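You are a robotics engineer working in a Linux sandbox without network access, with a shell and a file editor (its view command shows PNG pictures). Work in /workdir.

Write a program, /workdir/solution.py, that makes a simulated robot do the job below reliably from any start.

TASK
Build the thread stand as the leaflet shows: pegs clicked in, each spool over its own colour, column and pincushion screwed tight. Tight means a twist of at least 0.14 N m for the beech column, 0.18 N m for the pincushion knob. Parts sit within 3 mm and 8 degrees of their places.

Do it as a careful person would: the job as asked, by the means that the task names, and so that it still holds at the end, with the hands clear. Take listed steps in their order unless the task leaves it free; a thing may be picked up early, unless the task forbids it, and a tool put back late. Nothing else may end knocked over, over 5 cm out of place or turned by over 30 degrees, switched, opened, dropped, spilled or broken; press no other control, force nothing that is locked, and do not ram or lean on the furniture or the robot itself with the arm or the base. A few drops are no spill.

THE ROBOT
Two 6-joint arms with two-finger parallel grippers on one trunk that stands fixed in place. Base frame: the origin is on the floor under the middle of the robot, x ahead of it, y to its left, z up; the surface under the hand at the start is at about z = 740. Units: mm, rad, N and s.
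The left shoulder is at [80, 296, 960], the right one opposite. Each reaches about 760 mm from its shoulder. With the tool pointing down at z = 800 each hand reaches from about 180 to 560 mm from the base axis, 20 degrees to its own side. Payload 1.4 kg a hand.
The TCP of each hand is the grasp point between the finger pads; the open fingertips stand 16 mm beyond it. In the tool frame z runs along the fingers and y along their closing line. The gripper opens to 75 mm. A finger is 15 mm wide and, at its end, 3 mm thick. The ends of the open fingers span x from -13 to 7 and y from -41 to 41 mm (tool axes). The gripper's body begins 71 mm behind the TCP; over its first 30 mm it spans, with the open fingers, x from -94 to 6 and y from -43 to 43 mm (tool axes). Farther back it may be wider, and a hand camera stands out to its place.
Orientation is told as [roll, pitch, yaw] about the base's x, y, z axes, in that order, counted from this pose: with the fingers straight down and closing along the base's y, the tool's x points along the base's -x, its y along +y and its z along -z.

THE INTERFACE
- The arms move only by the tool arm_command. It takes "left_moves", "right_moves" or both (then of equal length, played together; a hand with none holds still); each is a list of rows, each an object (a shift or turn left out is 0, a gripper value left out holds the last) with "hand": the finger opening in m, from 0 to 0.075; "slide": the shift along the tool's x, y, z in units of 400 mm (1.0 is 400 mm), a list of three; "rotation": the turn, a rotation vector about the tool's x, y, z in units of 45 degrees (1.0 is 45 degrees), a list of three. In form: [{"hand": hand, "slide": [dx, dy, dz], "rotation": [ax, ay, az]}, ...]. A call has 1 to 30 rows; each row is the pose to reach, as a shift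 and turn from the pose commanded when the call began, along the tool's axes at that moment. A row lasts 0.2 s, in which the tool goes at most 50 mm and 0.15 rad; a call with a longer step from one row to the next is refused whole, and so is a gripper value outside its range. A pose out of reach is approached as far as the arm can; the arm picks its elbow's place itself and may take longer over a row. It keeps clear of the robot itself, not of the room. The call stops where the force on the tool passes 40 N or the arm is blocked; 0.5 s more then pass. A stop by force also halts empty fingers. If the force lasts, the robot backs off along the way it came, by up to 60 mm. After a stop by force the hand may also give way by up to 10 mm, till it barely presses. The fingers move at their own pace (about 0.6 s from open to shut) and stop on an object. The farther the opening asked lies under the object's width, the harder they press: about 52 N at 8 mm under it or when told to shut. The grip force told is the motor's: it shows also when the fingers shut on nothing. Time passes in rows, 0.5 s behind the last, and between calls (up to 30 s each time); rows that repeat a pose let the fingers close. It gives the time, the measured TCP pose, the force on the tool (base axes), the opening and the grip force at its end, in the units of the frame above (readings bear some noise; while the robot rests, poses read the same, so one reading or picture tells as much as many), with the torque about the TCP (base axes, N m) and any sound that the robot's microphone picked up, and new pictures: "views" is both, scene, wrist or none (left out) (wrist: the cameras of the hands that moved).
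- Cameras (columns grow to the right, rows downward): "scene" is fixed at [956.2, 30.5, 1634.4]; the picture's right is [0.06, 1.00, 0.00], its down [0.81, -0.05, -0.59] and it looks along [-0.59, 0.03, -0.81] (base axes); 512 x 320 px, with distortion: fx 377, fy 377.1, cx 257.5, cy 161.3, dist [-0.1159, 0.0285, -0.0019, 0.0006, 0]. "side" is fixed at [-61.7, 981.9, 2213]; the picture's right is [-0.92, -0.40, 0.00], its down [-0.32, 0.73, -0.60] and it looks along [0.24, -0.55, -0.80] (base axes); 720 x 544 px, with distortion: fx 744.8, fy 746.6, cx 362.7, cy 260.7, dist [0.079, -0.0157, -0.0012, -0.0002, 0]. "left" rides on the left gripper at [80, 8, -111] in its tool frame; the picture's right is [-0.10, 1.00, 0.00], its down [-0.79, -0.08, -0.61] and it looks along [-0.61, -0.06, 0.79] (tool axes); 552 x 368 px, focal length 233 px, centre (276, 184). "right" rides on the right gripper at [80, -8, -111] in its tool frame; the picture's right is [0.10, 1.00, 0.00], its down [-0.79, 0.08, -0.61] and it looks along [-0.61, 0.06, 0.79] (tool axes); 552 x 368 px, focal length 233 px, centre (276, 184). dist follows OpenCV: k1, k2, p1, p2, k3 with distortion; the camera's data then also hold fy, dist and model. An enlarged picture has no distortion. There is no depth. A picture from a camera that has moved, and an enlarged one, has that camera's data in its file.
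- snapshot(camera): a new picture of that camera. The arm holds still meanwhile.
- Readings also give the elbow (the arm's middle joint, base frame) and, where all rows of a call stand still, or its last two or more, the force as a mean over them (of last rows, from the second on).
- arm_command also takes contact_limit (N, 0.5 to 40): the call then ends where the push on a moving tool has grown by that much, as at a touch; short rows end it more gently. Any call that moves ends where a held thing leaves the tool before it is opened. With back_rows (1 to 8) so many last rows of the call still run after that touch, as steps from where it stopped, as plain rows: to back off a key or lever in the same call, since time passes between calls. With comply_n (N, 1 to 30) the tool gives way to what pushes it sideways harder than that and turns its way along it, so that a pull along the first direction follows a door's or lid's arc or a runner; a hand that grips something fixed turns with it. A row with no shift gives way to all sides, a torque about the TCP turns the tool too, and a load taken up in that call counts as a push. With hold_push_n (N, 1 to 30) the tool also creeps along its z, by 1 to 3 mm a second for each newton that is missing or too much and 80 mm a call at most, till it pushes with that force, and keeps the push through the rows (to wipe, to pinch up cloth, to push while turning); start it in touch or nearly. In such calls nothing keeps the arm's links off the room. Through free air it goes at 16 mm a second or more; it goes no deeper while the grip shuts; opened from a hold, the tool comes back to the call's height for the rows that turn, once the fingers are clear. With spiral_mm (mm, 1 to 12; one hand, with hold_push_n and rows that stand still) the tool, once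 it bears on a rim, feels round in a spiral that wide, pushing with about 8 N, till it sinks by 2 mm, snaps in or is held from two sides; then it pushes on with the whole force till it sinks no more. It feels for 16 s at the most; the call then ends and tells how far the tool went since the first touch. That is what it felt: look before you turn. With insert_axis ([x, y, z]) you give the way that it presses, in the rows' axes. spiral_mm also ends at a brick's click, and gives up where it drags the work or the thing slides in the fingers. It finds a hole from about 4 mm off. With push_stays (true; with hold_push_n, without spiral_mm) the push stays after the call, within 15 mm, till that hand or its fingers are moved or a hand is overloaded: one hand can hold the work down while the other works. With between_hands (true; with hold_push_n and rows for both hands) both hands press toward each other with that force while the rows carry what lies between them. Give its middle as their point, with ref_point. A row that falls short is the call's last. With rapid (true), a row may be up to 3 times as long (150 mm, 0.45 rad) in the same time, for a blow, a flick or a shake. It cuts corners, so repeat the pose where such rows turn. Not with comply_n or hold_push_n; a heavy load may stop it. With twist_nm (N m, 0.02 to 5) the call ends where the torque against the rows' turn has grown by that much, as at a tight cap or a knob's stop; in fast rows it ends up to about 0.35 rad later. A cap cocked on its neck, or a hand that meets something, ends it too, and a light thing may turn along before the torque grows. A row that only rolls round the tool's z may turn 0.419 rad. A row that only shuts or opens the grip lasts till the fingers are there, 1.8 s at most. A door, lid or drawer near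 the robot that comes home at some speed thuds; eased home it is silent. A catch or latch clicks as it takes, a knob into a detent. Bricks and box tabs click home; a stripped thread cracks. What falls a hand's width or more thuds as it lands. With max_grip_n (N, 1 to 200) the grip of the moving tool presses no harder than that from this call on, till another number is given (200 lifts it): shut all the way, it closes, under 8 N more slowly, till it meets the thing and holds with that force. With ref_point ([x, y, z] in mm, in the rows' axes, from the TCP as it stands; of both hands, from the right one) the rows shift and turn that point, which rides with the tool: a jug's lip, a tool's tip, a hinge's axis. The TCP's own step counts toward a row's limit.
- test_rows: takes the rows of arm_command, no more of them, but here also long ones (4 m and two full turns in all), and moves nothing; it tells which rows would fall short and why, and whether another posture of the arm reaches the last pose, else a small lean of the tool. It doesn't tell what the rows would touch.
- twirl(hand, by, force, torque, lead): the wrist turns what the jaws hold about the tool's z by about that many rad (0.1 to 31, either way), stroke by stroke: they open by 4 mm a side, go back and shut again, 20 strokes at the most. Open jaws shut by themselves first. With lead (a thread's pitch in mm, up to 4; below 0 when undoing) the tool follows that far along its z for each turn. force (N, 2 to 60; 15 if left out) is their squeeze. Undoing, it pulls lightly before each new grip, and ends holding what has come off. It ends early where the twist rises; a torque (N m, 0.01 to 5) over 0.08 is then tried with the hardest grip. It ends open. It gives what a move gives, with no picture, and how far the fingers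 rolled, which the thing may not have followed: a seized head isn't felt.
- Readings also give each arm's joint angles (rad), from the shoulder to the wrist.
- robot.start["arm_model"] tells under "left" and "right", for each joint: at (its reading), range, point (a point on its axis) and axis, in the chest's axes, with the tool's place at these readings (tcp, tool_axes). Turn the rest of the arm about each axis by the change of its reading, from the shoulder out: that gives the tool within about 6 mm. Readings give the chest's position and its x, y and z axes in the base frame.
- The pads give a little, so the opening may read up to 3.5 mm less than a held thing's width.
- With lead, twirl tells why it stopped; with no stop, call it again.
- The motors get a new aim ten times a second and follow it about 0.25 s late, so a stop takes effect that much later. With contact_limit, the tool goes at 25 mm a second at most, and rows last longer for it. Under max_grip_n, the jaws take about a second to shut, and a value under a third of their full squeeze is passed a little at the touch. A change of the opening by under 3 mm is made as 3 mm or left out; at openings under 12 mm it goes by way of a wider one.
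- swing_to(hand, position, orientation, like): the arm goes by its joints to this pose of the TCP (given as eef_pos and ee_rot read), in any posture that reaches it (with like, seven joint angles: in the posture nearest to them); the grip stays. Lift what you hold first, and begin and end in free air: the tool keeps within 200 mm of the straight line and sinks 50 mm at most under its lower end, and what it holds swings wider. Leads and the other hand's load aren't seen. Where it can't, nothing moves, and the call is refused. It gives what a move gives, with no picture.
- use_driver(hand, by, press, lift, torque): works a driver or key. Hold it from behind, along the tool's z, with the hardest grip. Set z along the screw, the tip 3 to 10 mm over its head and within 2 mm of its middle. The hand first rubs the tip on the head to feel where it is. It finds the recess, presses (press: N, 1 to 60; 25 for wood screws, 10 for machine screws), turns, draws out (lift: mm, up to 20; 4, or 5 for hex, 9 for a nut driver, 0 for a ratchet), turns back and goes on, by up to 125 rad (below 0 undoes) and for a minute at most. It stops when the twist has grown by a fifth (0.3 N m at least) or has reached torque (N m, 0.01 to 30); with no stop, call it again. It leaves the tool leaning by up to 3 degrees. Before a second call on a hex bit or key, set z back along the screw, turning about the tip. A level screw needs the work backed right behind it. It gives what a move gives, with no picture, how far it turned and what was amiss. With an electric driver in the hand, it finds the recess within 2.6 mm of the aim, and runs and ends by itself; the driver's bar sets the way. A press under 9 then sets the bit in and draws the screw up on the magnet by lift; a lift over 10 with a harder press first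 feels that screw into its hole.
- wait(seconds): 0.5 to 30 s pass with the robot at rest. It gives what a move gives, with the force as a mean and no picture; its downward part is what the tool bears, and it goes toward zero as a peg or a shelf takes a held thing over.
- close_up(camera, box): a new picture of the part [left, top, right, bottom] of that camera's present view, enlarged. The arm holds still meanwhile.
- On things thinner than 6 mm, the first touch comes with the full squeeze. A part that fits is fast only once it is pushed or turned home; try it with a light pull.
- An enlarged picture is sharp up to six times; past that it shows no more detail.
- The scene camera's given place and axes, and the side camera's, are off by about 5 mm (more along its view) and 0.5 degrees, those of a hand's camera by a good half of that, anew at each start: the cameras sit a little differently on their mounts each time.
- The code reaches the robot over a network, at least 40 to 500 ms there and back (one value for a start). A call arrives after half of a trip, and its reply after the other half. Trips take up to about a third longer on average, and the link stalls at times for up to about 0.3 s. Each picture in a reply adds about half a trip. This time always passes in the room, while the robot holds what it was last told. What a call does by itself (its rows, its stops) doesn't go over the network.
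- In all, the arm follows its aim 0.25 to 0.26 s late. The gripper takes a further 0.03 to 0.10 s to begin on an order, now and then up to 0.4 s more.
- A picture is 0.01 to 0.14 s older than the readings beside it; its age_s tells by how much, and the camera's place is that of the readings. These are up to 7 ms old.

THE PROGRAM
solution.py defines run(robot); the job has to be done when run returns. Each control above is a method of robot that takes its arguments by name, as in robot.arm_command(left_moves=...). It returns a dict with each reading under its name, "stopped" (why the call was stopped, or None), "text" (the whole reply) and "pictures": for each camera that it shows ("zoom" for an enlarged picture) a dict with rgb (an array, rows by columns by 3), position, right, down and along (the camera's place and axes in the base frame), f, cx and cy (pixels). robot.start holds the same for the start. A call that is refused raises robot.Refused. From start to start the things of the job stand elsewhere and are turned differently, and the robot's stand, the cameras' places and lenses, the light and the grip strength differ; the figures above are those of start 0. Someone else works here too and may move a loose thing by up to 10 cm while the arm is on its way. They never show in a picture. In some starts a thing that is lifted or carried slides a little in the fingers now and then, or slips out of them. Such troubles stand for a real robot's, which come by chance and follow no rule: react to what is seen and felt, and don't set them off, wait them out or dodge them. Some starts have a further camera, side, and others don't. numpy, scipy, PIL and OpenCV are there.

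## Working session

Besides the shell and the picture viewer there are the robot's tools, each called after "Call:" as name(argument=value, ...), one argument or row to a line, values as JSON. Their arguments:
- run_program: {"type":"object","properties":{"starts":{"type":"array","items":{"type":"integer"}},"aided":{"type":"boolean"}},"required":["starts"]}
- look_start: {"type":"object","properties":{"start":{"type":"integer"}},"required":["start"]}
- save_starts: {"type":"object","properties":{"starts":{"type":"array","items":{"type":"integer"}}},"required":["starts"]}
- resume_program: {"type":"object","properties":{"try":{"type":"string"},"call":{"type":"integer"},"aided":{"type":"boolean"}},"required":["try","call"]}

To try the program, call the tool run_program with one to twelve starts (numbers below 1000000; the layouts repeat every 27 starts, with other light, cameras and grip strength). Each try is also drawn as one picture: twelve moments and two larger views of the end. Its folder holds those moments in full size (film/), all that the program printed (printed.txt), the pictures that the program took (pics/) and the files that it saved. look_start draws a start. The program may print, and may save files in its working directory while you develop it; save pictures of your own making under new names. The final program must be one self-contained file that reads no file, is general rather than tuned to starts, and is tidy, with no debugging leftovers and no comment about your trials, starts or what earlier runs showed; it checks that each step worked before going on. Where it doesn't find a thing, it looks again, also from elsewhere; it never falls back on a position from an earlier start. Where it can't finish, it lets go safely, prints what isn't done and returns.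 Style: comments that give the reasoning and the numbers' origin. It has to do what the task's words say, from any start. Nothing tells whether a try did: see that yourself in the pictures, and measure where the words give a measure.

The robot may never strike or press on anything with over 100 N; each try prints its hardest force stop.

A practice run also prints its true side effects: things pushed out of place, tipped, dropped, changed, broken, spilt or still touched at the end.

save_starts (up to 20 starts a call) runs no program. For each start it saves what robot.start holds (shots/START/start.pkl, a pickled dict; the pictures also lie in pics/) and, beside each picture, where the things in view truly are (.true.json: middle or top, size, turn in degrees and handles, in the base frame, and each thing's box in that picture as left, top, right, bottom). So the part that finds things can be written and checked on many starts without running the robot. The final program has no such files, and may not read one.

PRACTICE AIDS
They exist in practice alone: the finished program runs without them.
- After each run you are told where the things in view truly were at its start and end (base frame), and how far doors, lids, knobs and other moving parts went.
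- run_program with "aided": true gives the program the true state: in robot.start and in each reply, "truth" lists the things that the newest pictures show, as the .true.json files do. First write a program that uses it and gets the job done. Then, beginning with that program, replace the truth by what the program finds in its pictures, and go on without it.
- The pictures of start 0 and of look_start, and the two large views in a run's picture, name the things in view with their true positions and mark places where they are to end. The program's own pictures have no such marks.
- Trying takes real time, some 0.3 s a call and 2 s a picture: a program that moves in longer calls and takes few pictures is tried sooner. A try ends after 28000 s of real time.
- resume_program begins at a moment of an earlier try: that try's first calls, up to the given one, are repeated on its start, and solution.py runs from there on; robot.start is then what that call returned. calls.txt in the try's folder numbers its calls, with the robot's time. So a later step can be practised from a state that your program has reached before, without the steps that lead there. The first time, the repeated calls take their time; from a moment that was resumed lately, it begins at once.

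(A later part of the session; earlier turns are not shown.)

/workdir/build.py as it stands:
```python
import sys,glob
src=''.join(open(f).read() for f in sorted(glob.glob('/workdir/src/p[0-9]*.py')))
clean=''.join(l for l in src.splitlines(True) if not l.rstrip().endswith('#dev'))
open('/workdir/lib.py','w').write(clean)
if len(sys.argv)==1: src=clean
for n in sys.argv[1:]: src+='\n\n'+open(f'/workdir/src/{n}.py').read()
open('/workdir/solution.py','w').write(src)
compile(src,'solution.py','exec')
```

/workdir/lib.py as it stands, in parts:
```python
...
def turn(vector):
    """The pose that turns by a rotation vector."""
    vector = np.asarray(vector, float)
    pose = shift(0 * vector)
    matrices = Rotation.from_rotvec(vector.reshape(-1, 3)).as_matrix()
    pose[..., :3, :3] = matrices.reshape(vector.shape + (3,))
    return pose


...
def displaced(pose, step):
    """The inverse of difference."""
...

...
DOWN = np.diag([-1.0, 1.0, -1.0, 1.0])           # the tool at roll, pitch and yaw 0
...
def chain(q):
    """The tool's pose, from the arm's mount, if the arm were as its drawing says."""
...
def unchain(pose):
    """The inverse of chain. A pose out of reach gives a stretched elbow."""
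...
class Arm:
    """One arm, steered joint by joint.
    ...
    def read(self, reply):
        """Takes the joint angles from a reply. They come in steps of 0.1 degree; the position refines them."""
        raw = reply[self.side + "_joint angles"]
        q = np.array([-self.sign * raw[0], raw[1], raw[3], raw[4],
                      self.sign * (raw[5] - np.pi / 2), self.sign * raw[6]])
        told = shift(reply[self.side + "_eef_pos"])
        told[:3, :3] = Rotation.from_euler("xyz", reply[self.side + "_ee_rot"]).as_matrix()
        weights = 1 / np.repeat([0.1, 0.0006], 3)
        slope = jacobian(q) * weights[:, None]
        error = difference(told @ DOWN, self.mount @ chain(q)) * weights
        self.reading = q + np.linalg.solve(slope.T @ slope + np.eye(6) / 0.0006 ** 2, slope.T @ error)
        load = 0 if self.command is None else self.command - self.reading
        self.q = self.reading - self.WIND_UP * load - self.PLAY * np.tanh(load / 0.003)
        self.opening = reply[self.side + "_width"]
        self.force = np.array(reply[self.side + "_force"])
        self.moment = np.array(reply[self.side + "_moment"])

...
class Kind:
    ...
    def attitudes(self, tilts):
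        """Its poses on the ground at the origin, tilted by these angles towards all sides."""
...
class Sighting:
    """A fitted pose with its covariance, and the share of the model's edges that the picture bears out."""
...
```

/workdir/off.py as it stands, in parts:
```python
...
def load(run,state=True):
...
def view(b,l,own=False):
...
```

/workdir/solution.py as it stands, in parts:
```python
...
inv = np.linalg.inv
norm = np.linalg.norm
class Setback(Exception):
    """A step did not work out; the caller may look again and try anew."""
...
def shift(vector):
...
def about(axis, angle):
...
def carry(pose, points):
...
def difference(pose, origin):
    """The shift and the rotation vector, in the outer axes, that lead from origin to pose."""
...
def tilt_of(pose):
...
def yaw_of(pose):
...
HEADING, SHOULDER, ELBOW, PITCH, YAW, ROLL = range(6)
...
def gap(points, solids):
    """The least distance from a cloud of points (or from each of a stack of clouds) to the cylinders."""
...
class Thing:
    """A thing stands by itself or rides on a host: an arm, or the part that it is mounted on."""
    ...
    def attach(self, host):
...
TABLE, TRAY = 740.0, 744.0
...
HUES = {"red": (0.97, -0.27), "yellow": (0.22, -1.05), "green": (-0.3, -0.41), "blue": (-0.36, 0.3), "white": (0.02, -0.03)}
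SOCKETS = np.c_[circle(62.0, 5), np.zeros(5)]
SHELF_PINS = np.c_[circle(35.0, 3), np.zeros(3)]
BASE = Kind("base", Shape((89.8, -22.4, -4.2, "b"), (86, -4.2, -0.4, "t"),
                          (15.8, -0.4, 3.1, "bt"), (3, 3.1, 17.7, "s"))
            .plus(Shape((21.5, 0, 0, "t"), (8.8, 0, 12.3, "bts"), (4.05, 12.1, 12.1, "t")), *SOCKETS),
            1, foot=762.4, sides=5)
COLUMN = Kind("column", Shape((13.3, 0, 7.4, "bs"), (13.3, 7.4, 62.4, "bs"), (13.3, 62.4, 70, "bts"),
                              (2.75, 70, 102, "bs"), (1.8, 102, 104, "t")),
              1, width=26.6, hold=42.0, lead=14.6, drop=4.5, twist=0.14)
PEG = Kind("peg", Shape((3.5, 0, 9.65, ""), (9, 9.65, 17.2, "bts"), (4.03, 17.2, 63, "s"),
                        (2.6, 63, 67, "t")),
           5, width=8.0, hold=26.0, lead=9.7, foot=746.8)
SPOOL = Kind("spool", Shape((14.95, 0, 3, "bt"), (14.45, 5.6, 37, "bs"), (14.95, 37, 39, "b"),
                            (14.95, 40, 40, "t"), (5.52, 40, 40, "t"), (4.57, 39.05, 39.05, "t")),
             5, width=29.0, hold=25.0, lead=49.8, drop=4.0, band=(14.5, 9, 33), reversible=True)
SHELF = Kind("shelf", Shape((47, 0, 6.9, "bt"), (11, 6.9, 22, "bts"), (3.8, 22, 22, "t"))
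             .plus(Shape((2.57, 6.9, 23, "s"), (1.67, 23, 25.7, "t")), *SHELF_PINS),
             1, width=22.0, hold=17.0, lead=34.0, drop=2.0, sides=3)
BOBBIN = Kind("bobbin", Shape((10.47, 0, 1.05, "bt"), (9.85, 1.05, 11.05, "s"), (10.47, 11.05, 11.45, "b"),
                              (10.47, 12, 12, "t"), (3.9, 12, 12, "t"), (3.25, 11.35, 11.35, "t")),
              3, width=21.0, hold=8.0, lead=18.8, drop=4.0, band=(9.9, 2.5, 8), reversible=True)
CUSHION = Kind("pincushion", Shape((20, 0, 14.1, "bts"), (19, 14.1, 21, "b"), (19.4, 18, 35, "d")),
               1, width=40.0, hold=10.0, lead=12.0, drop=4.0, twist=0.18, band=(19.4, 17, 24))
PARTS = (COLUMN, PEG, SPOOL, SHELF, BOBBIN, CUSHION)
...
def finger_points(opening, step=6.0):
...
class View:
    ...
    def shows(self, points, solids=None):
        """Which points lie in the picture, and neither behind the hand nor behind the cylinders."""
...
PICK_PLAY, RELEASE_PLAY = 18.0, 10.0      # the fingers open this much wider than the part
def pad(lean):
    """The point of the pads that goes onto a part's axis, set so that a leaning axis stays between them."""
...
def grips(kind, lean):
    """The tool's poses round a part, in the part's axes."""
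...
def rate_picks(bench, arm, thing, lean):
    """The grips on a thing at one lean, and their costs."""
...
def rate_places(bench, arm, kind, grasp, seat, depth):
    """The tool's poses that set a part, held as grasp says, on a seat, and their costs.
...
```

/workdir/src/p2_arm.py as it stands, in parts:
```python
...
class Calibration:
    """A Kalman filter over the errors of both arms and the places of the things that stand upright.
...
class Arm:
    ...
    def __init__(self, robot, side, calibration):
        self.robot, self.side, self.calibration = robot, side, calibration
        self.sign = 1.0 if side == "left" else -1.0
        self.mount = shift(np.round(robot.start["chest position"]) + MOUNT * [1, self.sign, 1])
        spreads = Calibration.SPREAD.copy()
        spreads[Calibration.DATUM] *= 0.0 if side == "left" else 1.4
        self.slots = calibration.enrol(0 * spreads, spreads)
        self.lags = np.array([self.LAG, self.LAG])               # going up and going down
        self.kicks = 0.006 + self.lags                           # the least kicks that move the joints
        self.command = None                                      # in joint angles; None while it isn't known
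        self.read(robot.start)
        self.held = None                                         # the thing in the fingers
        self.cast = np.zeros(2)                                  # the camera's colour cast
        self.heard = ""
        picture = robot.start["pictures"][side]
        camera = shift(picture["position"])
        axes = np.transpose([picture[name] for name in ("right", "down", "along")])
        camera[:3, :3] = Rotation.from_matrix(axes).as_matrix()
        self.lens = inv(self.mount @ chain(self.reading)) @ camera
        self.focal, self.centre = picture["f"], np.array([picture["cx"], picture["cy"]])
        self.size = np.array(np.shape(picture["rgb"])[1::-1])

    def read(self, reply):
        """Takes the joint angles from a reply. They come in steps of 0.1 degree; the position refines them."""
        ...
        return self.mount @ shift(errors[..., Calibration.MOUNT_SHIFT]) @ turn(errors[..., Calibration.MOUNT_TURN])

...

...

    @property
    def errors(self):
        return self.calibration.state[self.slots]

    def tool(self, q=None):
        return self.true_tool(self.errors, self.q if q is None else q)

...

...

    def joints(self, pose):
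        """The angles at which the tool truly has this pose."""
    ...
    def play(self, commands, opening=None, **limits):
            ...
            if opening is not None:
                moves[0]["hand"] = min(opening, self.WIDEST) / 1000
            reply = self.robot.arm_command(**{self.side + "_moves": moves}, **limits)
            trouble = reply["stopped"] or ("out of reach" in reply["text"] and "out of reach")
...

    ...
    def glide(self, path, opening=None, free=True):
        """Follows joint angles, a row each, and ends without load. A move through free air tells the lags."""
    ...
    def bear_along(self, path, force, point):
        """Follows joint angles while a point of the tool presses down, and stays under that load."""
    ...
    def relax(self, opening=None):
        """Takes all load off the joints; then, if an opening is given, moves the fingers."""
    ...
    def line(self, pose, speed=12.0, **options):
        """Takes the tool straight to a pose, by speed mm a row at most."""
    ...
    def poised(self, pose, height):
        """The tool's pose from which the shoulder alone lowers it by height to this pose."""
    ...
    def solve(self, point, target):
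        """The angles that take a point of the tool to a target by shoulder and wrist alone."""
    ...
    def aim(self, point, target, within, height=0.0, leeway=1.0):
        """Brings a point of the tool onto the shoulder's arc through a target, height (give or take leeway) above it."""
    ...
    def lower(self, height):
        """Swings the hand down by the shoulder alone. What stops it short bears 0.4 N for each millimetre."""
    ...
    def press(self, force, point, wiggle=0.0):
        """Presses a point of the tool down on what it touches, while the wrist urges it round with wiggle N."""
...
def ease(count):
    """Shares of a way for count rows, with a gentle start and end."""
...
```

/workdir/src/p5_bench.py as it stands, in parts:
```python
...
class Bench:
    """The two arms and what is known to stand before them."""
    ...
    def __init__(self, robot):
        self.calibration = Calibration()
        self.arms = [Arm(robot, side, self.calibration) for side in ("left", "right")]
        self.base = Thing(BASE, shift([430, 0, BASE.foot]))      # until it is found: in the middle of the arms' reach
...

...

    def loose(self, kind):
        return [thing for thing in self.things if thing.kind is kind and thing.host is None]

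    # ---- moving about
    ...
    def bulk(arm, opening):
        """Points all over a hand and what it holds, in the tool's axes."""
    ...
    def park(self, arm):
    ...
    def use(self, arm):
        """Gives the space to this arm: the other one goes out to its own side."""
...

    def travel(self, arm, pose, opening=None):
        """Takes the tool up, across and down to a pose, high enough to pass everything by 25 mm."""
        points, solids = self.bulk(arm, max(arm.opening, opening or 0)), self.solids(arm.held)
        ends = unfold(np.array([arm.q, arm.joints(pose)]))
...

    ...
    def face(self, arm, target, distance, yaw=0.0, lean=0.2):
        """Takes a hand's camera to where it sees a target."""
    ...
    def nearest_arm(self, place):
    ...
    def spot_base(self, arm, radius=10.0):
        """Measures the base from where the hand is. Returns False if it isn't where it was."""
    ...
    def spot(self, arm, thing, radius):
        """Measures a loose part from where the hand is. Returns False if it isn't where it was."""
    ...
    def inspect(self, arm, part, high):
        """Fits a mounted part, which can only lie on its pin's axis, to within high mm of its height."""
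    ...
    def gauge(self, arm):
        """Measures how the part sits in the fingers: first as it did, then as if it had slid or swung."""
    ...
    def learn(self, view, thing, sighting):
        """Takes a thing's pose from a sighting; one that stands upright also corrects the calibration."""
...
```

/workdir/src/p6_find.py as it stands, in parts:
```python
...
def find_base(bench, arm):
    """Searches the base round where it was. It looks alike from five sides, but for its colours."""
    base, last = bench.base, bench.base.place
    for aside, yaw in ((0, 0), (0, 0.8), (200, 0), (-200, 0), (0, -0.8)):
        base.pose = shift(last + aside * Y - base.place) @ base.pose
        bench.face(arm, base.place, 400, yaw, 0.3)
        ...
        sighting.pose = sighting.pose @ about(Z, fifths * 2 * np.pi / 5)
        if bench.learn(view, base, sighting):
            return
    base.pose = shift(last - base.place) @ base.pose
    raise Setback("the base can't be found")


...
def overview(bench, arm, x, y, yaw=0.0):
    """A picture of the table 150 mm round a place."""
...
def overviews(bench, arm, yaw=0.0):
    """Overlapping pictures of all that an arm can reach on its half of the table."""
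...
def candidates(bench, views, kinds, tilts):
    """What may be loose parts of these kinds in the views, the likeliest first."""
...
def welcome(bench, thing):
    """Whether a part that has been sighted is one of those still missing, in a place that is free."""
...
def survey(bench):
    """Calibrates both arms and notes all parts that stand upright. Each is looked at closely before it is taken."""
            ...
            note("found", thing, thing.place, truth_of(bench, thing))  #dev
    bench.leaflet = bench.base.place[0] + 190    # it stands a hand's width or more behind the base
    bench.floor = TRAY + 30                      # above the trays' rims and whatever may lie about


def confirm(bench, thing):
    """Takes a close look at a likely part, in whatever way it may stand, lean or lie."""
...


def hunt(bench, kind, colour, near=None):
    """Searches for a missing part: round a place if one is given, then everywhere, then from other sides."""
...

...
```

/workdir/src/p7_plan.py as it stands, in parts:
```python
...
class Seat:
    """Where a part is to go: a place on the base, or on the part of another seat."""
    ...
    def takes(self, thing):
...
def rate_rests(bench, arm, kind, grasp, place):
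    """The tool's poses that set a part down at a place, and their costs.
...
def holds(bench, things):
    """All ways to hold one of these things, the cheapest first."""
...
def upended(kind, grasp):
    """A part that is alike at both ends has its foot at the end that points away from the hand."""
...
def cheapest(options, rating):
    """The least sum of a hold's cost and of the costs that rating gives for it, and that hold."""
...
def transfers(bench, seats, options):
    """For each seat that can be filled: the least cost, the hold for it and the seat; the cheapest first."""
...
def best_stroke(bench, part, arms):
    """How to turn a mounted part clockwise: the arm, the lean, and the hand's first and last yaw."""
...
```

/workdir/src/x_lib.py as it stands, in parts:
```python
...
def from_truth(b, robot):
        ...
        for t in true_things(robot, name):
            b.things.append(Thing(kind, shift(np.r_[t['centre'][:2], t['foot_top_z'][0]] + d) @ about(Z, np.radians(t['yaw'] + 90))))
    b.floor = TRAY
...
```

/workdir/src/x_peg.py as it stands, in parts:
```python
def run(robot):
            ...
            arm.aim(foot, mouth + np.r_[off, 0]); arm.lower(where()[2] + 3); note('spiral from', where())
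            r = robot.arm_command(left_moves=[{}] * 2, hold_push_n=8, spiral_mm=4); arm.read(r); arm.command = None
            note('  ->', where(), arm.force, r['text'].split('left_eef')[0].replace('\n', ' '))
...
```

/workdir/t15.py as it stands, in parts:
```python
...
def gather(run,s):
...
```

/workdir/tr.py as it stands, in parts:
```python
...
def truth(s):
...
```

```bash
cd /workdir && cat > src/p8_skills.py <<'E'


# ---------------------------------------------------------------------------------------- taking and leaving

def shut(arm, kind):
    """Closes the fingers, and tells whether they have a part of this kind between them."""
    arm.relax(0)
    note("   shut", kind.name, arm.opening)  #dev
    return abs(arm.opening + 1.3 - kind.width) < 2.2          # the pads give by 1.3 mm


def over(pose, thing):
    """The tool's pose straight above this one at which the fingertips are clear of a thing."""
    lowest = carry(pose, finger_points(thing.kind.width))[:, 2].min()
    return shift(max(thing.solids()[:, 4].max() + 14 - lowest, 0) * Z) @ pose


def leave(arm, part):
    """Opens the fingers round a part and draws them up."""
    arm.relax(part.kind.width + RELEASE_PLAY)
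    if arm.held:
        arm.held = None
        part.attach(None)
    arm.line(over(arm.pose, part))


def miss(bench, thing):
    """A part isn't where it was thought to be: forgets it and searches for it."""
    print(f"The {thing} isn't where it was expected; looking for it.")
    bench.things.remove(thing)
    hunt(bench, thing.kind, thing.colour, thing.middle)
    raise Setback(f"the {thing} has turned up elsewhere")


def pick(bench, hold):
    """Takes a loose part. It is sighted from just above, and once more between the open fingers."""
    arm, thing, kind = hold.arm, hold.thing, hold.thing.kind
    bench.use(arm)
    for attempt in range(4):
        own, cost = rate_picks(bench, arm, thing, hold.lean)
        cost += bool(attempt) * norm(difference(thing.pose @ own, arm.pose)[:, 3:], axis=1)
        if np.isinf(cost.min()):
            raise Setback(f"the {thing} can't be taken as planned")
        grip = own[cost.argmin()]
        step = difference(over(thing.pose @ grip, thing), arm.pose)
        if attempt and norm(step[:2]) < 6 and norm(step[3:]) < 0.12:
            break
        bench.travel(arm, over(thing.pose @ grip, thing), kind.width + PICK_PLAY)
        if not bench.spot(arm, thing, 20):
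            miss(bench, thing)
    arm.line(thing.pose @ grip, 9)
    note("   down", err(arm, thing.pose @ grip))  #dev
    if not bench.spot(arm, thing, 4):
        arm.line(over(arm.pose, thing))
        miss(bench, thing)
    arm.aim(pad(hold.lean), carry(thing.pose @ grip, pad(hold.lean)[None])[0], 2.0, leeway=2.0)
    note("   aimed", err(arm, thing.pose @ grip))  #dev
    if not shut(arm, kind):
        thing.failed.append(arm.pose[:3, 1])
        arm.relax(kind.width + PICK_PLAY)
        arm.line(over(arm.pose, thing))
        raise Setback(f"the fingers didn't get the {thing}")
    if thing.upright and kind not in (PEG, BOBBIN):           # those two may stand on holders
        bench.vacant.append((thing.place, kind.shape.radius))
    # The fingers draw the part into their middle, and square to them.
    grasp = upended(kind, inv(arm.pose) @ thing.pose)
    grasp = about(np.cross(Y, grasp[:3, 2]), grasp[1, 2]) @ grasp
    grasp[1, 3] = 0
    arm.held, thing.host, thing.own, thing.slots, thing.failed = thing, arm, grasp, None, []
    arm.line(shift(30 * Z) @ arm.pose, 8)


def set_down(bench, arm, place):
    """Stands the held part on a vacant place."""
    part = arm.held
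    tools, cost = rate_rests(bench, arm, part.kind, part.own, place)
    if np.isinf(cost.min()):
        raise Setback(f"the {part} can't be set down")
    bench.use(arm)
    bench.travel(arm, shift(30 * Z) @ tools[cost.argmin()])
    arm.line(tools[cost.argmin()], 6, free=False)
    arm.lower(4)
    leave(arm, part)
    part.pose = shift(place) @ about(Z, yaw_of(part.pose))
    if not bench.spot(arm, part, 25):
        miss(bench, part)


# ---------------------------------------------------------------------------------------- putting parts on

def watch_base(bench, arm, radius=10.0):
    """Measures the base from where the hand is. If it has been moved, finds it, and the step is planned anew."""
    if not bench.spot_base(arm, radius):
        print("The base isn't where it was expected; looking for it.")
        withdraw(bench, arm)
        find_base(bench, arm)
        raise Setback("the base has been found again")


def sight_seat(bench, arm, seat):
    """Where a seat is, as this hand's camera sees it now: by the base, and by the part under it if that shows."""
    watch_base(bench, arm)
    host = seat.host
    sighting = host.mounted and bench.inspect(arm, host, 0)
    if not sighting:
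        return seat.pose[:3, 3]
    host.pose = shift(host.place) @ about(Z, yaw_of(sighting.pose))
    return carry(sighting.pose, seat.own[None, :3, 3])[0]


def line_up(bench, arm, seat, offset):
    """Brings the held part, upright, about 7 mm over the mouth of its seat. Returns where the mouth is."""
    part = arm.held
    for _ in range(6):
        bench.gauge(arm)
        foot = part.own[:3, 3]
        mouth = sight_seat(bench, arm, seat) + seat.kind.lead * Z + arm.pose[:3, :2] @ offset * (1, 1, 0)
        q = arm.solve(foot, mouth)
        aside = 260 * norm((q - arm.q)[[PITCH, YAW]])
        note("   line_up aside %.1f tilt %.1f height %.1f" % (aside, np.degrees(tilt_of(arm.tool(q) @ part.own)), part.place[2] - mouth[2]))  #dev
        if aside > 6 or tilt_of(arm.tool(q) @ part.own) > 0.035 or not 3 < part.place[2] - mouth[2] < 13:
            arm.line(arm.poised(shift(mouth) @ about(Z, yaw_of(part.pose)) @ inv(part.own), 8), 6)
            continue
        arm.aim(foot, mouth, 0.5, height=7, leeway=3.5)
        note("   aimed", 260 * (arm.solve(foot, mouth) - arm.q)[[PITCH, YAW]])  #dev
        if aside < 2.5:
            break
    return mouth


def enter(arm, mouth):
    """Lowers the held part onto a mouth and coaxes it in with 4 N. Tells whether it has sunk in."""
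    part = arm.held
    enough = 1.0 if part.kind is PEG else 3.5        # a peg meets its catch after 3 mm; the others slide on
    arm.lower(part.place[2] - mouth[2] + 5)
    note("   lowered", part.place - mouth, arm.force)  #dev
    if mouth[2] - part.place[2] < 3.5:
        arm.press(4, part.own[:3, 3], wiggle=1.0)
        note("   coaxed", part.place - mouth, arm.force)  #dev
    return mouth[2] - part.place[2] > enough


def click_in(arm, mouth):
    """Presses a peg harder and harder till its catch is heard to snap, or its collar is down."""
    peg, arm.heard = arm.held, ""
    for force in (9, 14, 19, 24, 29, 33):
        arm.press(force, peg.own[:3, 3])
        note("   pressed", force, peg.place - mouth, arm.force, "snap" in arm.heard)  #dev
        if "snap" in arm.heard or "click" in arm.heard:
            return True
        if norm((peg.place - mouth)[:2]) > 6:        # it is on the rim, and swings in the fingers
            break
    return False


def slide_on(arm, seat):
    """Takes a part that has found its pin down along it, to just above its seat."""
    part = arm.held
    goal = shift([*part.place[:2], seat.pose[2, 3] + seat.kind.drop - 1]) @ about(Z, yaw_of(part.pose))
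    goal[:2, 3] = (goal[:2, 3] + seat.pose[:2, 3]) / 2
    if part.place[2] > goal[2, 3] + 2:
        arm.line(goal @ inv(part.own), 6, free=False)
    note("   slid", part.place - seat.pose[:3, 3], arm.force)  #dev
    if part.place[2] > goal[2, 3] + 4:
        arm.press(4, part.own[:3, 3], wiggle=1.0)
        note("   coaxed", part.place - seat.pose[:3, 3], arm.force)  #dev


def put(bench, arm, seat):
    """Puts the held part on its seat and lets go of it."""
    part, kind = arm.held, seat.kind
    bench.use(arm)
    bench.gauge(arm)
    tools, cost = rate_places(bench, arm, kind, part.own, seat.pose)
    if np.isinf(cost.min()):
        raise Setback(f"the {part} can't be put on as it is held")
    bench.travel(arm, arm.poised(shift(kind.lead * Z) @ tools[cost.argmin()], 20))
    # The camera is least sure along its line of sight, so further tries feel along the tool's x first.
    for offset in ((0, 0), (0, 0), (1.5, 0), (-1.5, 0), (0, 1.3), (0, -1.3), (3, 0), (-3, 0)):
        mouth = line_up(bench, arm, seat, offset)
        if enter(arm, mouth):
            watch_base(bench, arm)
            if kind is not PEG or click_in(arm, mouth):
                break
        note("   MISSED", offset)  #dev
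        arm.line(arm.poised(shift(mouth) @ about(Z, yaw_of(part.pose)) @ inv(part.own), 8), 6, free=False)
    else:
        raise Setback(f"the {part} doesn't go on")
    if kind is not PEG:
        slide_on(arm, seat)
    yaw = yaw_of(inv(seat.pose) @ part.pose)
    seat.part, arm.held, part.host, part.own = part, None, seat.host, seat.own @ about(Z, yaw)
    leave(arm, part)


def excess(bench, arm, seat):
    """How far a part stands above its seat. If it shows there from no side, the seat is open again."""
    part = seat.part
    for yaw in (None, 0.8, -0.8):
        if yaw:
            bench.face(arm, part.middle, 230, yaw, 0.4)
        watch_base(bench, arm, 15)
        sighting = bench.inspect(arm, part, 8)
        if sighting:
            part.pose = shift(part.place) @ about(Z, yaw_of(sighting.pose))
            note("   excess %.1f" % (sighting.pose[2, 3] - seat.pose[2, 3]))  #dev
            return sighting.pose[2, 3] - seat.pose[2, 3]
    seat.part = None
    miss(bench, part)


def reach_for(bench, arm, part, lean, yaw):
    """Takes the open fingers down round a mounted part."""
    bench.use(arm)
    bench.travel(arm, over(shift(part.place) @ grips(part.kind, lean, yaw), part), part.kind.width + RELEASE_PLAY)
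    for _ in range(2):
        watch_base(bench, arm, 15)
        goal = shift(part.place + part.kind.drop / 2 * Z) @ grips(part.kind, lean, yaw)
        if norm(difference(goal, arm.pose)[:2]) < 4:
            break
        arm.line(over(goal, part))
    arm.line(goal, 9)


def press_home(bench, seat):
    """Takes a part that has stuck on its way down, and presses it on."""
    part = seat.part
    arm, lean, first, last = best_stroke(bench, part, bench.arms)
    reach_for(bench, arm, part, lean, (first + last) / 2)
    if shut(arm, part.kind):
        arm.press(25 if part.kind is PEG else 8, pad(lean), wiggle=1.0)
    leave(arm, part)


# ---------------------------------------------------------------------------------------- turning

def turning(bench, part, push, piece):
    """Turns a mounted part clockwise, stroke after stroke, pressing it down. Yields the arm after each piece."""
    kind = part.kind
    arm, lean, first, last = best_stroke(bench, part, [arm for arm in bench.arms if not arm.held])
    note("   strokes", arm.side, np.degrees([lean, first, last]))  #dev
    count = max(1, round((first - last) / piece))
    piece = (first - last) / count
    reach_for(bench, arm, part, lean, first)
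    while shut(arm, kind):
        axis, start = shift(part.place), arm.pose
        for done in range(count):
            angles = -piece * (done + ease(int(piece / 0.09) + 2))
            arm.bear_along(arm.joints(axis @ about(Z, angles) @ inv(axis) @ start), push, pad(lean))
            note("   piece", done, err(arm, axis @ about(Z, angles[-1]) @ inv(axis) @ start), state(arm))  #dev
            yield arm, piece
        arm.relax(kind.width + RELEASE_PLAY)
        watch_base(bench, arm, 20)
        yaws = last + (first - last) * ease(int((first - last) / 0.09) + 2)
        arm.glide(arm.joints(shift(part.place + kind.drop / 2 * Z) @ grips(kind, lean, yaws)))
    raise Setback(f"the fingers didn't get the {part}")


def screw(bench, seat):
    """Screws a part down till the twist is well past what counts as tight."""
    part, turned, idle = seat.part, 0.0, []
    for arm, piece in turning(bench, part, 7.0, 0.5):
        turned += piece
        twist = arm.moment[2] - np.median(idle or [0.15])
        if twist > 1.6 * part.kind.twist or turned > 60:
            break
        idle.append(arm.moment[2])
    note("   screwed", turned, twist, "crack" in arm.heard)  #dev
    leave(arm, part)
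    if turned > 60:
        raise Setback(f"the {part} doesn't get tight")


def turn_base(bench, column, angle):
    """Turns the base clockwise by its column, which only tightens that further."""
    for arm, piece in turning(bench, column, 0.0, 0.3):
        bench.base.pose, bench.base.slots = bench.base.pose @ about(Z, -piece), None
        angle -= piece
        if angle < piece / 2:
            break
    leave(arm, column)
    watch_base(bench, arm, 25)


def withdraw(bench, arm):
    """Takes a hand, with what it holds, straight up till it is higher than the stand."""
    if arm.gripping and not arm.held:
        arm.relax(arm.opening + RELEASE_PLAY)
    lowest = carry(arm.pose, bench.bulk(arm, arm.WIDEST))[:, 2].min()
    if lowest < bench.top + 15:
        arm.line(shift((bench.top + 20 - lowest) * Z) @ arm.pose, free=False)
E
cat > src/p9_job.py <<'E'


# ---------------------------------------------------------------------------------------- the job

EASY = 5.0          # a transfer that costs more than this is worth turning the base for
PATIENCE = 14       # the steps that may pass without a part being finished


def leaflet(bench):
    """All seats in the leaflet's order. The heights are those of the faces that the parts come to rest on."""
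    column = Seat(COLUMN, bench.base, 3.1 * Z)
    pegs = [Seat(PEG, bench.base, socket + 2.6 * Z) for socket in SOCKETS]
    spools = [Seat(SPOOL, peg, 17.2 * Z, colour) for peg, colour in zip(pegs, bench.discs or HUES)]
    shelf = Seat(SHELF, column, 70 * Z)
    bobbins = [Seat(BOBBIN, shelf, pin + 6.9 * Z) for pin in SHELF_PINS]
    return [column, *pegs, *spools, shelf, *bobbins, Seat(CUSHION, shelf, 22 * Z)]


def helpful_turn(bench, seats, options, present):
    """The least turn of the base that makes a seat easy, or else the one that helps most; None if none helps."""
    pose, best = bench.base.pose, (present - 2, None)
    for angle in np.arange(0.3, 2 * np.pi, 0.3):
        bench.base.pose = pose @ about(Z, -angle)
        found = transfers(bench, seats, options)
        if found and found[0][0] < best[0] - 0.3:
            best = (found[0][0], angle)
        if best[1] and best[0] < EASY - 2:
            break
    bench.base.pose = pose
    return best[1]


def vacancies(bench, thing):
    """The places where a part can stand."""
    radius, solids = thing.kind.shape.radius, bench.solids(thing)
    return [place for place, size in bench.vacant
            if size > radius - 6 and gap(place[None] + 5 * Z, solids) > radius + 10
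            and (thing.host or not thing.upright or norm(place - thing.place) > 30)]


def stop_over(bench, seats, options):
    """Stands a part that can't go straight to its seat on the vacant place from which it goes on best."""
    ways = []
    for thing in {hold.thing for hold in options}:
        for place in vacancies(bench, thing):
            cost, hold = cheapest([hold for hold in options if hold.thing is thing],
                                  lambda hold: rate_rests(bench, hold.arm, thing.kind, hold.grasp, place))
            if hold:
                onward = transfers(bench, seats, holds(bench, [Thing(thing.kind, shift(place), thing.colour)]))
                ways.append((cost + (onward[0][0] if onward else 20), hold, place))
    if not ways:
        raise Setback(f"no way is found to bring the {seats[0]} to its place")
    _, hold, place = min(ways, key=lambda way: way[0])
    note("stop over", hold.thing, hold.arm.side, hold.lean, place)  #dev
    if not hold.arm.held:
        pick(bench, hold)
        bench.gauge(hold.arm)
    set_down(bench, hold.arm, place)


def finish(bench, seat):
    """Makes sure that a part which has been put on is home, and tight if it is screwed."""
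    if seat.kind.twist:
        screw(bench, seat)
    if excess(bench, bench.working, seat) > 3.0:
        if seat.kind.twist:
            raise Setback(f"the {seat} is tight but not down")
        press_home(bench, seat)
    else:
        seat.done = True
        print(f"The {seat} is on.")


def advance(bench, seats):
    """Takes one step towards filling these seats, which are all of one kind."""
    kind = seats[0].kind
    for seat in seats:
        if seat.part:
            return finish(bench, seat)
    things = [thing for thing in bench.things if any(seat.takes(thing) for seat in seats)]
    if not things:
        return hunt(bench, kind, seats[0].colour)
    options = holds(bench, things)
    # A part that has to be held at more than 45 degrees is first stood up; a peg can't stand.
    direct = [hold for hold in options if kind is PEG or hold.grasp[2, 2] < -0.7]
    found = transfers(bench, seats, direct)
    note("PLAN", kind.name, now(), [(round(cost, 1), hold.arm.side, hold.lean and round(np.degrees(hold.lean))) for cost, hold, _ in found])  #dev
    easy = [one for one in found if one[0] < EASY]
    if direct and not easy and kind in (PEG, SPOOL):
        angle = helpful_turn(bench, seats, direct, found[0][0] if found else np.inf)
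        if angle:
            note("turn base", angle)  #dev
            return turn_base(bench, next(thing for thing in bench.things if thing.kind is COLUMN), angle)
    if not found:
        return stop_over(bench, seats, options)
    _, hold, seat = easy[-1] if easy else found[0]        # the hardest first, while it has few neighbours
    if not hold.arm.held:
        pick(bench, hold)
    put(bench, hold.arm, seat)


def recover(bench):
    """After a setback: takes the working hand up into free air, and searches for what it has lost."""
    arm = bench.working
    if arm is None:
        return
    arm.relax()
    lost = arm.held if arm.held and arm.opening < arm.held.kind.width / 2 else None
    if lost:
        lost.attach(None)
        arm.held = None
    withdraw(bench, arm)
    if lost:
        miss(bench, lost)


def persist(bench, step, finished):
    """Repeats a step, with a recovery after each setback, till finished() holds. Tells whether it came to that."""
    shaken = False
    for _ in range(PATIENCE):
        try:
            if shaken:
                shaken = False
                recover(bench)
            step()
        except (Setback, bench.Refused) as setback:
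            print(f"Setback: {setback}.")
            note("SETBACK", setback, now())  #dev
            shaken = True
        if finished():
            return True
    return False


def clear_away(bench):
    """Sets down what is still held and takes both hands away from the stand."""
    for arm in sorted(bench.arms, key=lambda arm: arm is not bench.working):
        withdraw(bench, arm)
        if arm.held:
            places = vacancies(bench, arm.held) or [place for place, _ in bench.vacant]
            set_down(bench, arm, min(places, key=lambda place: rate_rests(bench, arm, arm.held.kind, arm.held.own, place)[1].min()))
        bench.park(arm)
    bench.clear = True


def run(robot):
    robot = spy(robot)  #dev
    bench = Bench(robot)
    watch(bench)  #dev
    ready = persist(bench, lambda: survey(bench), lambda: bench.surveyed)
    seats = leaflet(bench)
    while ready and (left := [seat for seat in seats if not seat.done]):
        stage = [seat for seat in left if seat.kind is left[0].kind]
        ready = persist(bench, lambda: advance(bench, stage), lambda: any(seat.done for seat in stage))
        ready = ready and not enough(bench, seats)  #dev
    persist(bench, lambda: clear_away(bench), lambda: bench.clear)
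    left = [str(seat) for seat in seats if not seat.done]
    print("Not done: " + ", ".join(left) + "." if left else "The thread stand is built.")
    note("END", now())  #dev
E
cat > src/dev.py <<'E'
# ---- dev hooks
import pickle, time
np.set_printoptions(linewidth=200, suppress=True, precision=1)
DEV = {}
class Spy:
    """logs every call's text (without the readings) to texts.txt"""
    def __init__(s, robot):
        s.r = robot; s.start = robot.start; s.Refused = robot.Refused; s.n = 0; s.t0 = time.time(); s.f = open('texts.txt', 'w'); s.truth = robot.start.get('truth') or []; s.last = robot.start
    def __getattr__(s, name):
        def call(**kw):
            s.n += 1
            r = getattr(s.r, name)(**kw)
            if r.get('truth'): s.truth = r['truth']
            if 'clock' in r: s.last = r
            keep = [l for l in r['text'].split('\n') if not l.startswith(('left_', 'right_', 'chest', 'clock')) and 'allow a turn' not in l and 'of its own' not in l]
            rows = [len(v) for k, v in kw.items() if k.endswith('moves')]
            s.f.write(f"{s.n} {time.time()-s.t0:.1f} {name} {rows} t={r.get('clock')} {r.get('stopped')} | {' | '.join(keep)}\n"); s.f.flush()
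            for l in keep:
                if 'heard' in l or 'stopped' in l: note('      !!', s.n, l[:200])
            return r
        return call
_note = open('notes.txt', 'w')
def note(*a): print(*a, file=_note, flush=True)
def spy(robot):
    DEV['robot'] = Spy(robot); DEV['log'] = open('views.pkl', 'wb'); DEV['n'] = 0
    pickle.dump(dict(robot.start), DEV['log'])
    return DEV['robot']
def watch(bench): DEV['bench'] = bench
def now(): return 'call %d t=%.0f real %.0f' % (DEV['robot'].n, DEV['robot'].last['clock'], time.time() - DEV['robot'].t0)
STOP_AFTER = None
def enough(bench, seats): return STOP_AFTER is not None and sum(s.done for s in seats) >= STOP_AFTER
NAMES = dict(base='base', column='column', peg='peg', spool='cotton', shelf='shelf', bobbin='pink', pincushion='cushion')
def truth_of(bench, thing):
    T = [t for t in DEV['robot'].truth if NAMES[thing.kind.name] in t['name']]
    if not T: return ''
    t = min(T, key=lambda t: norm(np.array(t['centre']) - thing.middle - DEV.get('frame', 0)))
    if thing.kind is BASE: DEV['frame'] = np.array(t['centre']) - thing.place * (1, 1, 0) - 760 * Z
    return 'T(%d %d %d y%d t%d)' % (*t['centre'], t['yaw'], t['tilt'])
def seen(view, tag, thing=None, sighting=None):
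    b = DEV['bench']; DEV['n'] += 1
    pickle.dump(dict(n=DEV['n'], call=DEV['robot'].n, tag=tag, side=view.arm.side, jpg=cv2.imencode('.jpg', np.ascontiguousarray(view.rgb), [1, 96])[1], focal=view.focal, centre=view.centre, q=view.q, opening=view.arm.opening,
                     errors=view.arm.errors.copy(), cast=view.arm.cast, kind=thing and thing.kind.name, before=thing and thing.pose, pose=sighting and sighting.pose, support=sighting and sighting.support,
                     things=[(t.kind.name, t.colour, t.pose, t.mounted, t is thing) for t in b.things], truth=DEV['robot'].truth), DEV['log']); DEV['log'].flush()
    if thing:
        d = difference(sighting.pose, thing.pose); R = view.tool[:3, :3] if tag == 'held' else np.eye(3)
        note('     #%d' % DEV['n'], tag, thing, 'sup %.2f cov %.2f' % (sighting.support, sighting.coverage), d[:3] @ R, np.degrees(d[3:] @ R), truth_of(b, thing))
def err(arm, pose):
    e = difference(arm.tool(), pose); return f'{e[:3]} {np.degrees(e[3:])}'
def state(arm): return f'z {arm.tool()[2,3]:.1f} F {arm.force} Mz {arm.moment[2]:.2f} w {arm.opening} lag {((arm.command-arm.q)*1e3).round().astype(int) if arm.command is not None else None}'
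E
python3 - <<'E'
p='/workdir/src/p5_bench.py'; s=open(p).read()
s=s.replace("""        self.calibration = Calibration()
""","""        self.Refused = robot.Refused
        self.surveyed = self.clear = False
        self.calibration = Calibration()
""")
s=s.replace("""    def loose(self, kind):
        return [thing for thing in self.things if thing.kind is kind and thing.host is None]
""","""    @property
    def top(self):
        \"\"\"How high the stand reaches as it now is.\"\"\"
        return max(thing.solids()[:, 4].max() for thing in self.things if thing.mounted or thing is self.base)
""")
s=s.replace("""    def travel(self, arm, pose, opening=None):
        \"\"\"Takes the tool up, across and down to a pose, high enough to pass everything by 25 mm.\"\"\"
""","""    def travel(self, arm, pose, opening=None):
        \"\"\"Takes the tool up, across and down to a pose, high enough to pass everything by 25 mm.\"\"\"
""")
open(p,'w').write(s)
p='/workdir/src/p2_arm.py'; s=open(p).read()
s=s.replace("""        self.held = None                                         # the thing in the fingers
""","""        self.held = None                                         # the thing that it carries
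        self.gripping = False                                    # whether the fingers are told to shut
""")
s=s.replace("""                moves[0]["hand"] = min(opening, self.WIDEST) / 1000
""","""                moves[0]["hand"], self.gripping = min(opening, self.WIDEST) / 1000, opening == 0
""")
open(p,'w').write(s)
p='/workdir/src/p6_find.py'; s=open(p).read()
old=s[s.index("def hunt("):]
new='''def gather(bench, views, kind, colour):
    """Takes a close look at what may be a missing part in the views. Tells whether the wanted one is found."""
    tried = []
    for thing in candidates(bench, views, [kind], [0.0, np.pi / 2] + [0.6] * (kind is BOBBIN)):
        if len(tried) < 3 and welcome(bench, thing) and all(norm(thing.middle - place) > 15 for place in tried):
            tried.append(thing.middle)
            if confirm(bench, thing) and welcome(bench, thing):
                bench.things.append(thing)
                note("hunted", thing, thing.place, np.degrees(tilt_of(thing.pose)), truth_of(bench, thing))  #dev
                if thing.colour == colour:
                    return True
    return False


def hunt(bench, kind, colour, near=None):
    """Searches for a missing part: round a place if one is given, then everywhere, then from other sides."""
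    def rounds():
        if near is not None:
            for yaw in (0.0, 1.0):
                yield [overview(bench, bench.nearest_arm(near), *near[:2], yaw)]
        for yaw in (0.0, 0.9):
            for arm in sorted(bench.arms, key=lambda arm: arm is not bench.working):
                yield list(overviews(bench, arm, yaw))

    if not any(gather(bench, views, kind, colour) for views in rounds()):
        raise Setback(f"no {Thing(kind, None, colour)} can be found")
'''
s=s.replace(old,new)
old=s[s.index("    bench.leaflet = "):s.index("def confirm(")]
new='''    for kind in PARTS:
        while sum(thing.kind is kind for thing in bench.things) < kind.count and gather(bench, views, kind, None):
            pass
    bench.leaflet = bench.base.place[0] + 190    # it stands a hand's width or more behind the base
    bench.floor = TRAY + 30                      # above the trays' rims and whatever else may lie about
    bench.surveyed = True


'''
s=s.replace(old,new)
s=s.replace("""    base, last = bench.base, bench.base.place
    for aside, yaw""","""    base, last = bench.base, bench.base.place
    floor, bench.floor = bench.floor, max(bench.floor, bench.top + 15)       # the stand may be anywhere
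    for aside, yaw""")
s=s.replace("""        if bench.learn(view, base, sighting):
            return
    base.pose = shift(last - base.place) @ base.pose
""","""        if bench.learn(view, base, sighting):
            bench.floor = floor
            return
    base.pose = shift(last - base.place) @ base.pose
""")
open(p,'w').write(s)
E
python3 build.py dev && python3 -m pyflakes solution.py 2>&1 | head
```

```text
python3.13: No module named pyflakes
```

```bash
cd /workdir && cat > mock.py <<'E'
import sys,pickle,time,os
os.environ['OMP_NUM_THREADS']=os.environ['OPENBLAS_NUM_THREADS']='1'
import lib
from lib import *
from tr import truth
np.set_printoptions(linewidth=200,suppress=True,precision=1)
V='-v' in sys.argv
class Robot:
    class Refused(Exception): pass
    def __init__(s,n):
        s.start=pickle.load(open(f'shots/{n}/start.pkl','rb')); s.t=0; s.n=0; s.w={'left':75,'right':75}; s.mz=.15; s.text=''; s.worst=99
    def bind(s,b):
        s.b=b; s.arms={a.side:a for a in b.arms}; s.q={a.side:a.reading.copy() for a in b.arms}; s.c={k:v.copy() for k,v in s.q.items()}
    def reply(s):
        r=dict(stopped=None,text=s.text,clock=s.t); s.n+=1
        for k,a in s.arms.items():
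            q=s.q[k]; P=a.mount@chain(q)
            r[k+'_joint angles']=[-a.sign*q[0],q[1],0,q[2],q[3],a.sign*q[4]+np.pi/2,a.sign*q[5]]
            r[k+'_eef_pos']=P[:3,3]; r[k+'_ee_rot']=Rotation.from_matrix((P@DOWN)[:3,:3]).as_euler('xyz'); r[k+'_width']=s.w[k]; r[k+'_force']=[0,0,0]; r[k+'_moment']=[0,0,s.mz]
        return r
    def swing_to(s,hand,**kw): s.c[hand]=s.q[hand].copy(); s.t+=1; return s.reply()
    def arm_command(s,**kw):
        k='left' if 'left_moves' in kw else 'right'; rows=kw[k+'_moves']; P0=chain(s.c[k]); a=s.arms[k]
        assert 1<=len(rows)<=30
        last=np.zeros(6)
        for r in rows:
            st=np.r_[np.array(r['slide'])*400,np.array(r['rotation'])*np.pi/4]
            d=difference(displaced(np.eye(4),st),displaced(np.eye(4),last)); last=st
            assert norm(d[:3])<50 and norm(d[3:])<.15,d
            c=s.c[k]=unchain(P0@displaced(np.eye(4),st)); s.q[k]=np.clip(s.q[k],c-Arm.LAG*.95,c+Arm.LAG*.95)
            if 'hand' in r: s.w[k]=r['hand']*1000
        s.t+=.2*len(rows)+.9
        return s.reply()
def go(n):
    r=Robot(n); B=Bench(r); r.bind(B); log=[]
    def survey(b):
        T=truth(n); cols=list(HUES); b.discs=list(HUES)
        for t in T:
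            if 'base' in t['name']: b.base.pose=shift([*t['centre'][:2],BASE.foot])@about(Z,np.radians(t['yaw']-90)); continue
            kind=[k for s,k in (('column',COLUMN),('peg',PEG),('shelf',SHELF),('cotton',SPOOL),('pink',BOBBIN)) if s in t['name']][0]
            if t['tilt']>5: pose=shift([*t['centre'][:2],t['foot_top_z'][0]])@about(Z,np.radians(t['yaw']))@kind.attitudes([np.radians(min(t['tilt'],180-t['tilt']))])[0]
            else: pose=shift([*t['centre'][:2],t['foot_top_z'][0]])@about(Z,np.radians(t['yaw']+90))
            b.things.append(Thing(kind,pose,cols.pop() if kind is SPOOL else None))
        S=np.mean([t.place for t in b.things if t.kind is SPOOL],0)
        b.things.append(Thing(CUSHION,max((shift([S[0]+x,S[1]+y,744]) for x in (-60,0,60) for y in (-90,-40,0)),key=lambda P:min(gap(P[None,:3,3]+5*Z,b.solids()),40))))
        b.leaflet=b.base.place[0]+190; b.floor=TRAY+30; b.surveyed=True
        log.append('n%d'%len(b.things))
    lib.survey=survey; lib.Bench=lambda robot:B
    B.spot=lambda *a:True; B.spot_base=lambda *a:True; B.gauge=lambda arm:None
    B.inspect=lambda arm,part,high:Sighting(part.pose,None,1,1)
    def shut(arm,kind): arm.relax(0); r.w[arm.side]=arm.opening=kind.width-1.3; r.k=getattr(r,'k',0)+1; r.mz=.6 if r.k%11==0 else .15; return True
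    lib.shut=shut; lib.click_in=lambda arm,mouth:True
    def nohunt(*a): raise Setback('hunt')
    lib.hunt=nohunt
    def wrap(name,fmt):
        f=ORIG[name]
        def g(*a):
            out=f(*a); log.append(fmt(out,*a)); return out
        setattr(lib,name,g)
    wrap('pick',lambda o,b,h:'%s%s%d'%(h.thing.kind.name[:2],h.arm.side[0].upper(),round(np.degrees(h.lean))))
    wrap('turn_base',lambda o,b,c,a:'TURN%d'%np.degrees(a)); wrap('set_down',lambda o,*a:'REST')
    wrap('best_stroke',lambda o,*a:'[%s%d:%d]'%(o[0].side[0].upper(),round(np.degrees(o[1])),np.degrees(o[2]-o[3])))
    f=ORIG['rate_places']
    def put(b,arm,seat):
        log.append('(%.1f)'%f(b,arm,seat.kind,arm.held.own,seat.pose)[1].min()); ORIG['put'](b,arm,seat)
    lib.put=put
    lib.print=lambda s:log.append('<'+s+'>') if V or ' is on' not in s else None
    t0=time.time(); lib.run(r)
    print(n,'t=%d calls %d cpu %d'%(r.t,r.n,time.time()-t0),' '.join(log),flush=True)
ORIG=dict(vars(lib))
for n in sys.argv[1:]:
    if n!='-v': go(int(n))
E
python3 mock.py 0 12
```

```text
0 t=1123 calls 377 cpu 19 n17 coL10 (0.0) [L0:171] peL10 (0.3) peL10 (0.3) peL0 (0.3) peL0 (0.2) peL0 (0.2) spR30 (1.9) spL20 (0.0) spR20 (0.0) spR20 (0.0) spR10 (0.0) shL10 (0.0) boL20 (1.5) boR30 (1.5) boR20 (1.5) piR30 (0.1) [L0:171] <The thread stand is built.>
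12 t=1110 calls 371 cpu 21 n17 coL0 (0.0) [L0:171] peL0 (0.2) peL0 (0.2) peL0 (0.2) peL0 (0.1) peL0 (0.1) spR10 (0.0) spR10 (0.0) spR0 (0.0) spR0 (0.0) spR0 (0.0) shL10 (0.0) boR0 (1.2) boR0 (1.1) boR0 (1.0) piR10 (0.1) [R0:171] <The thread stand is built.>
```

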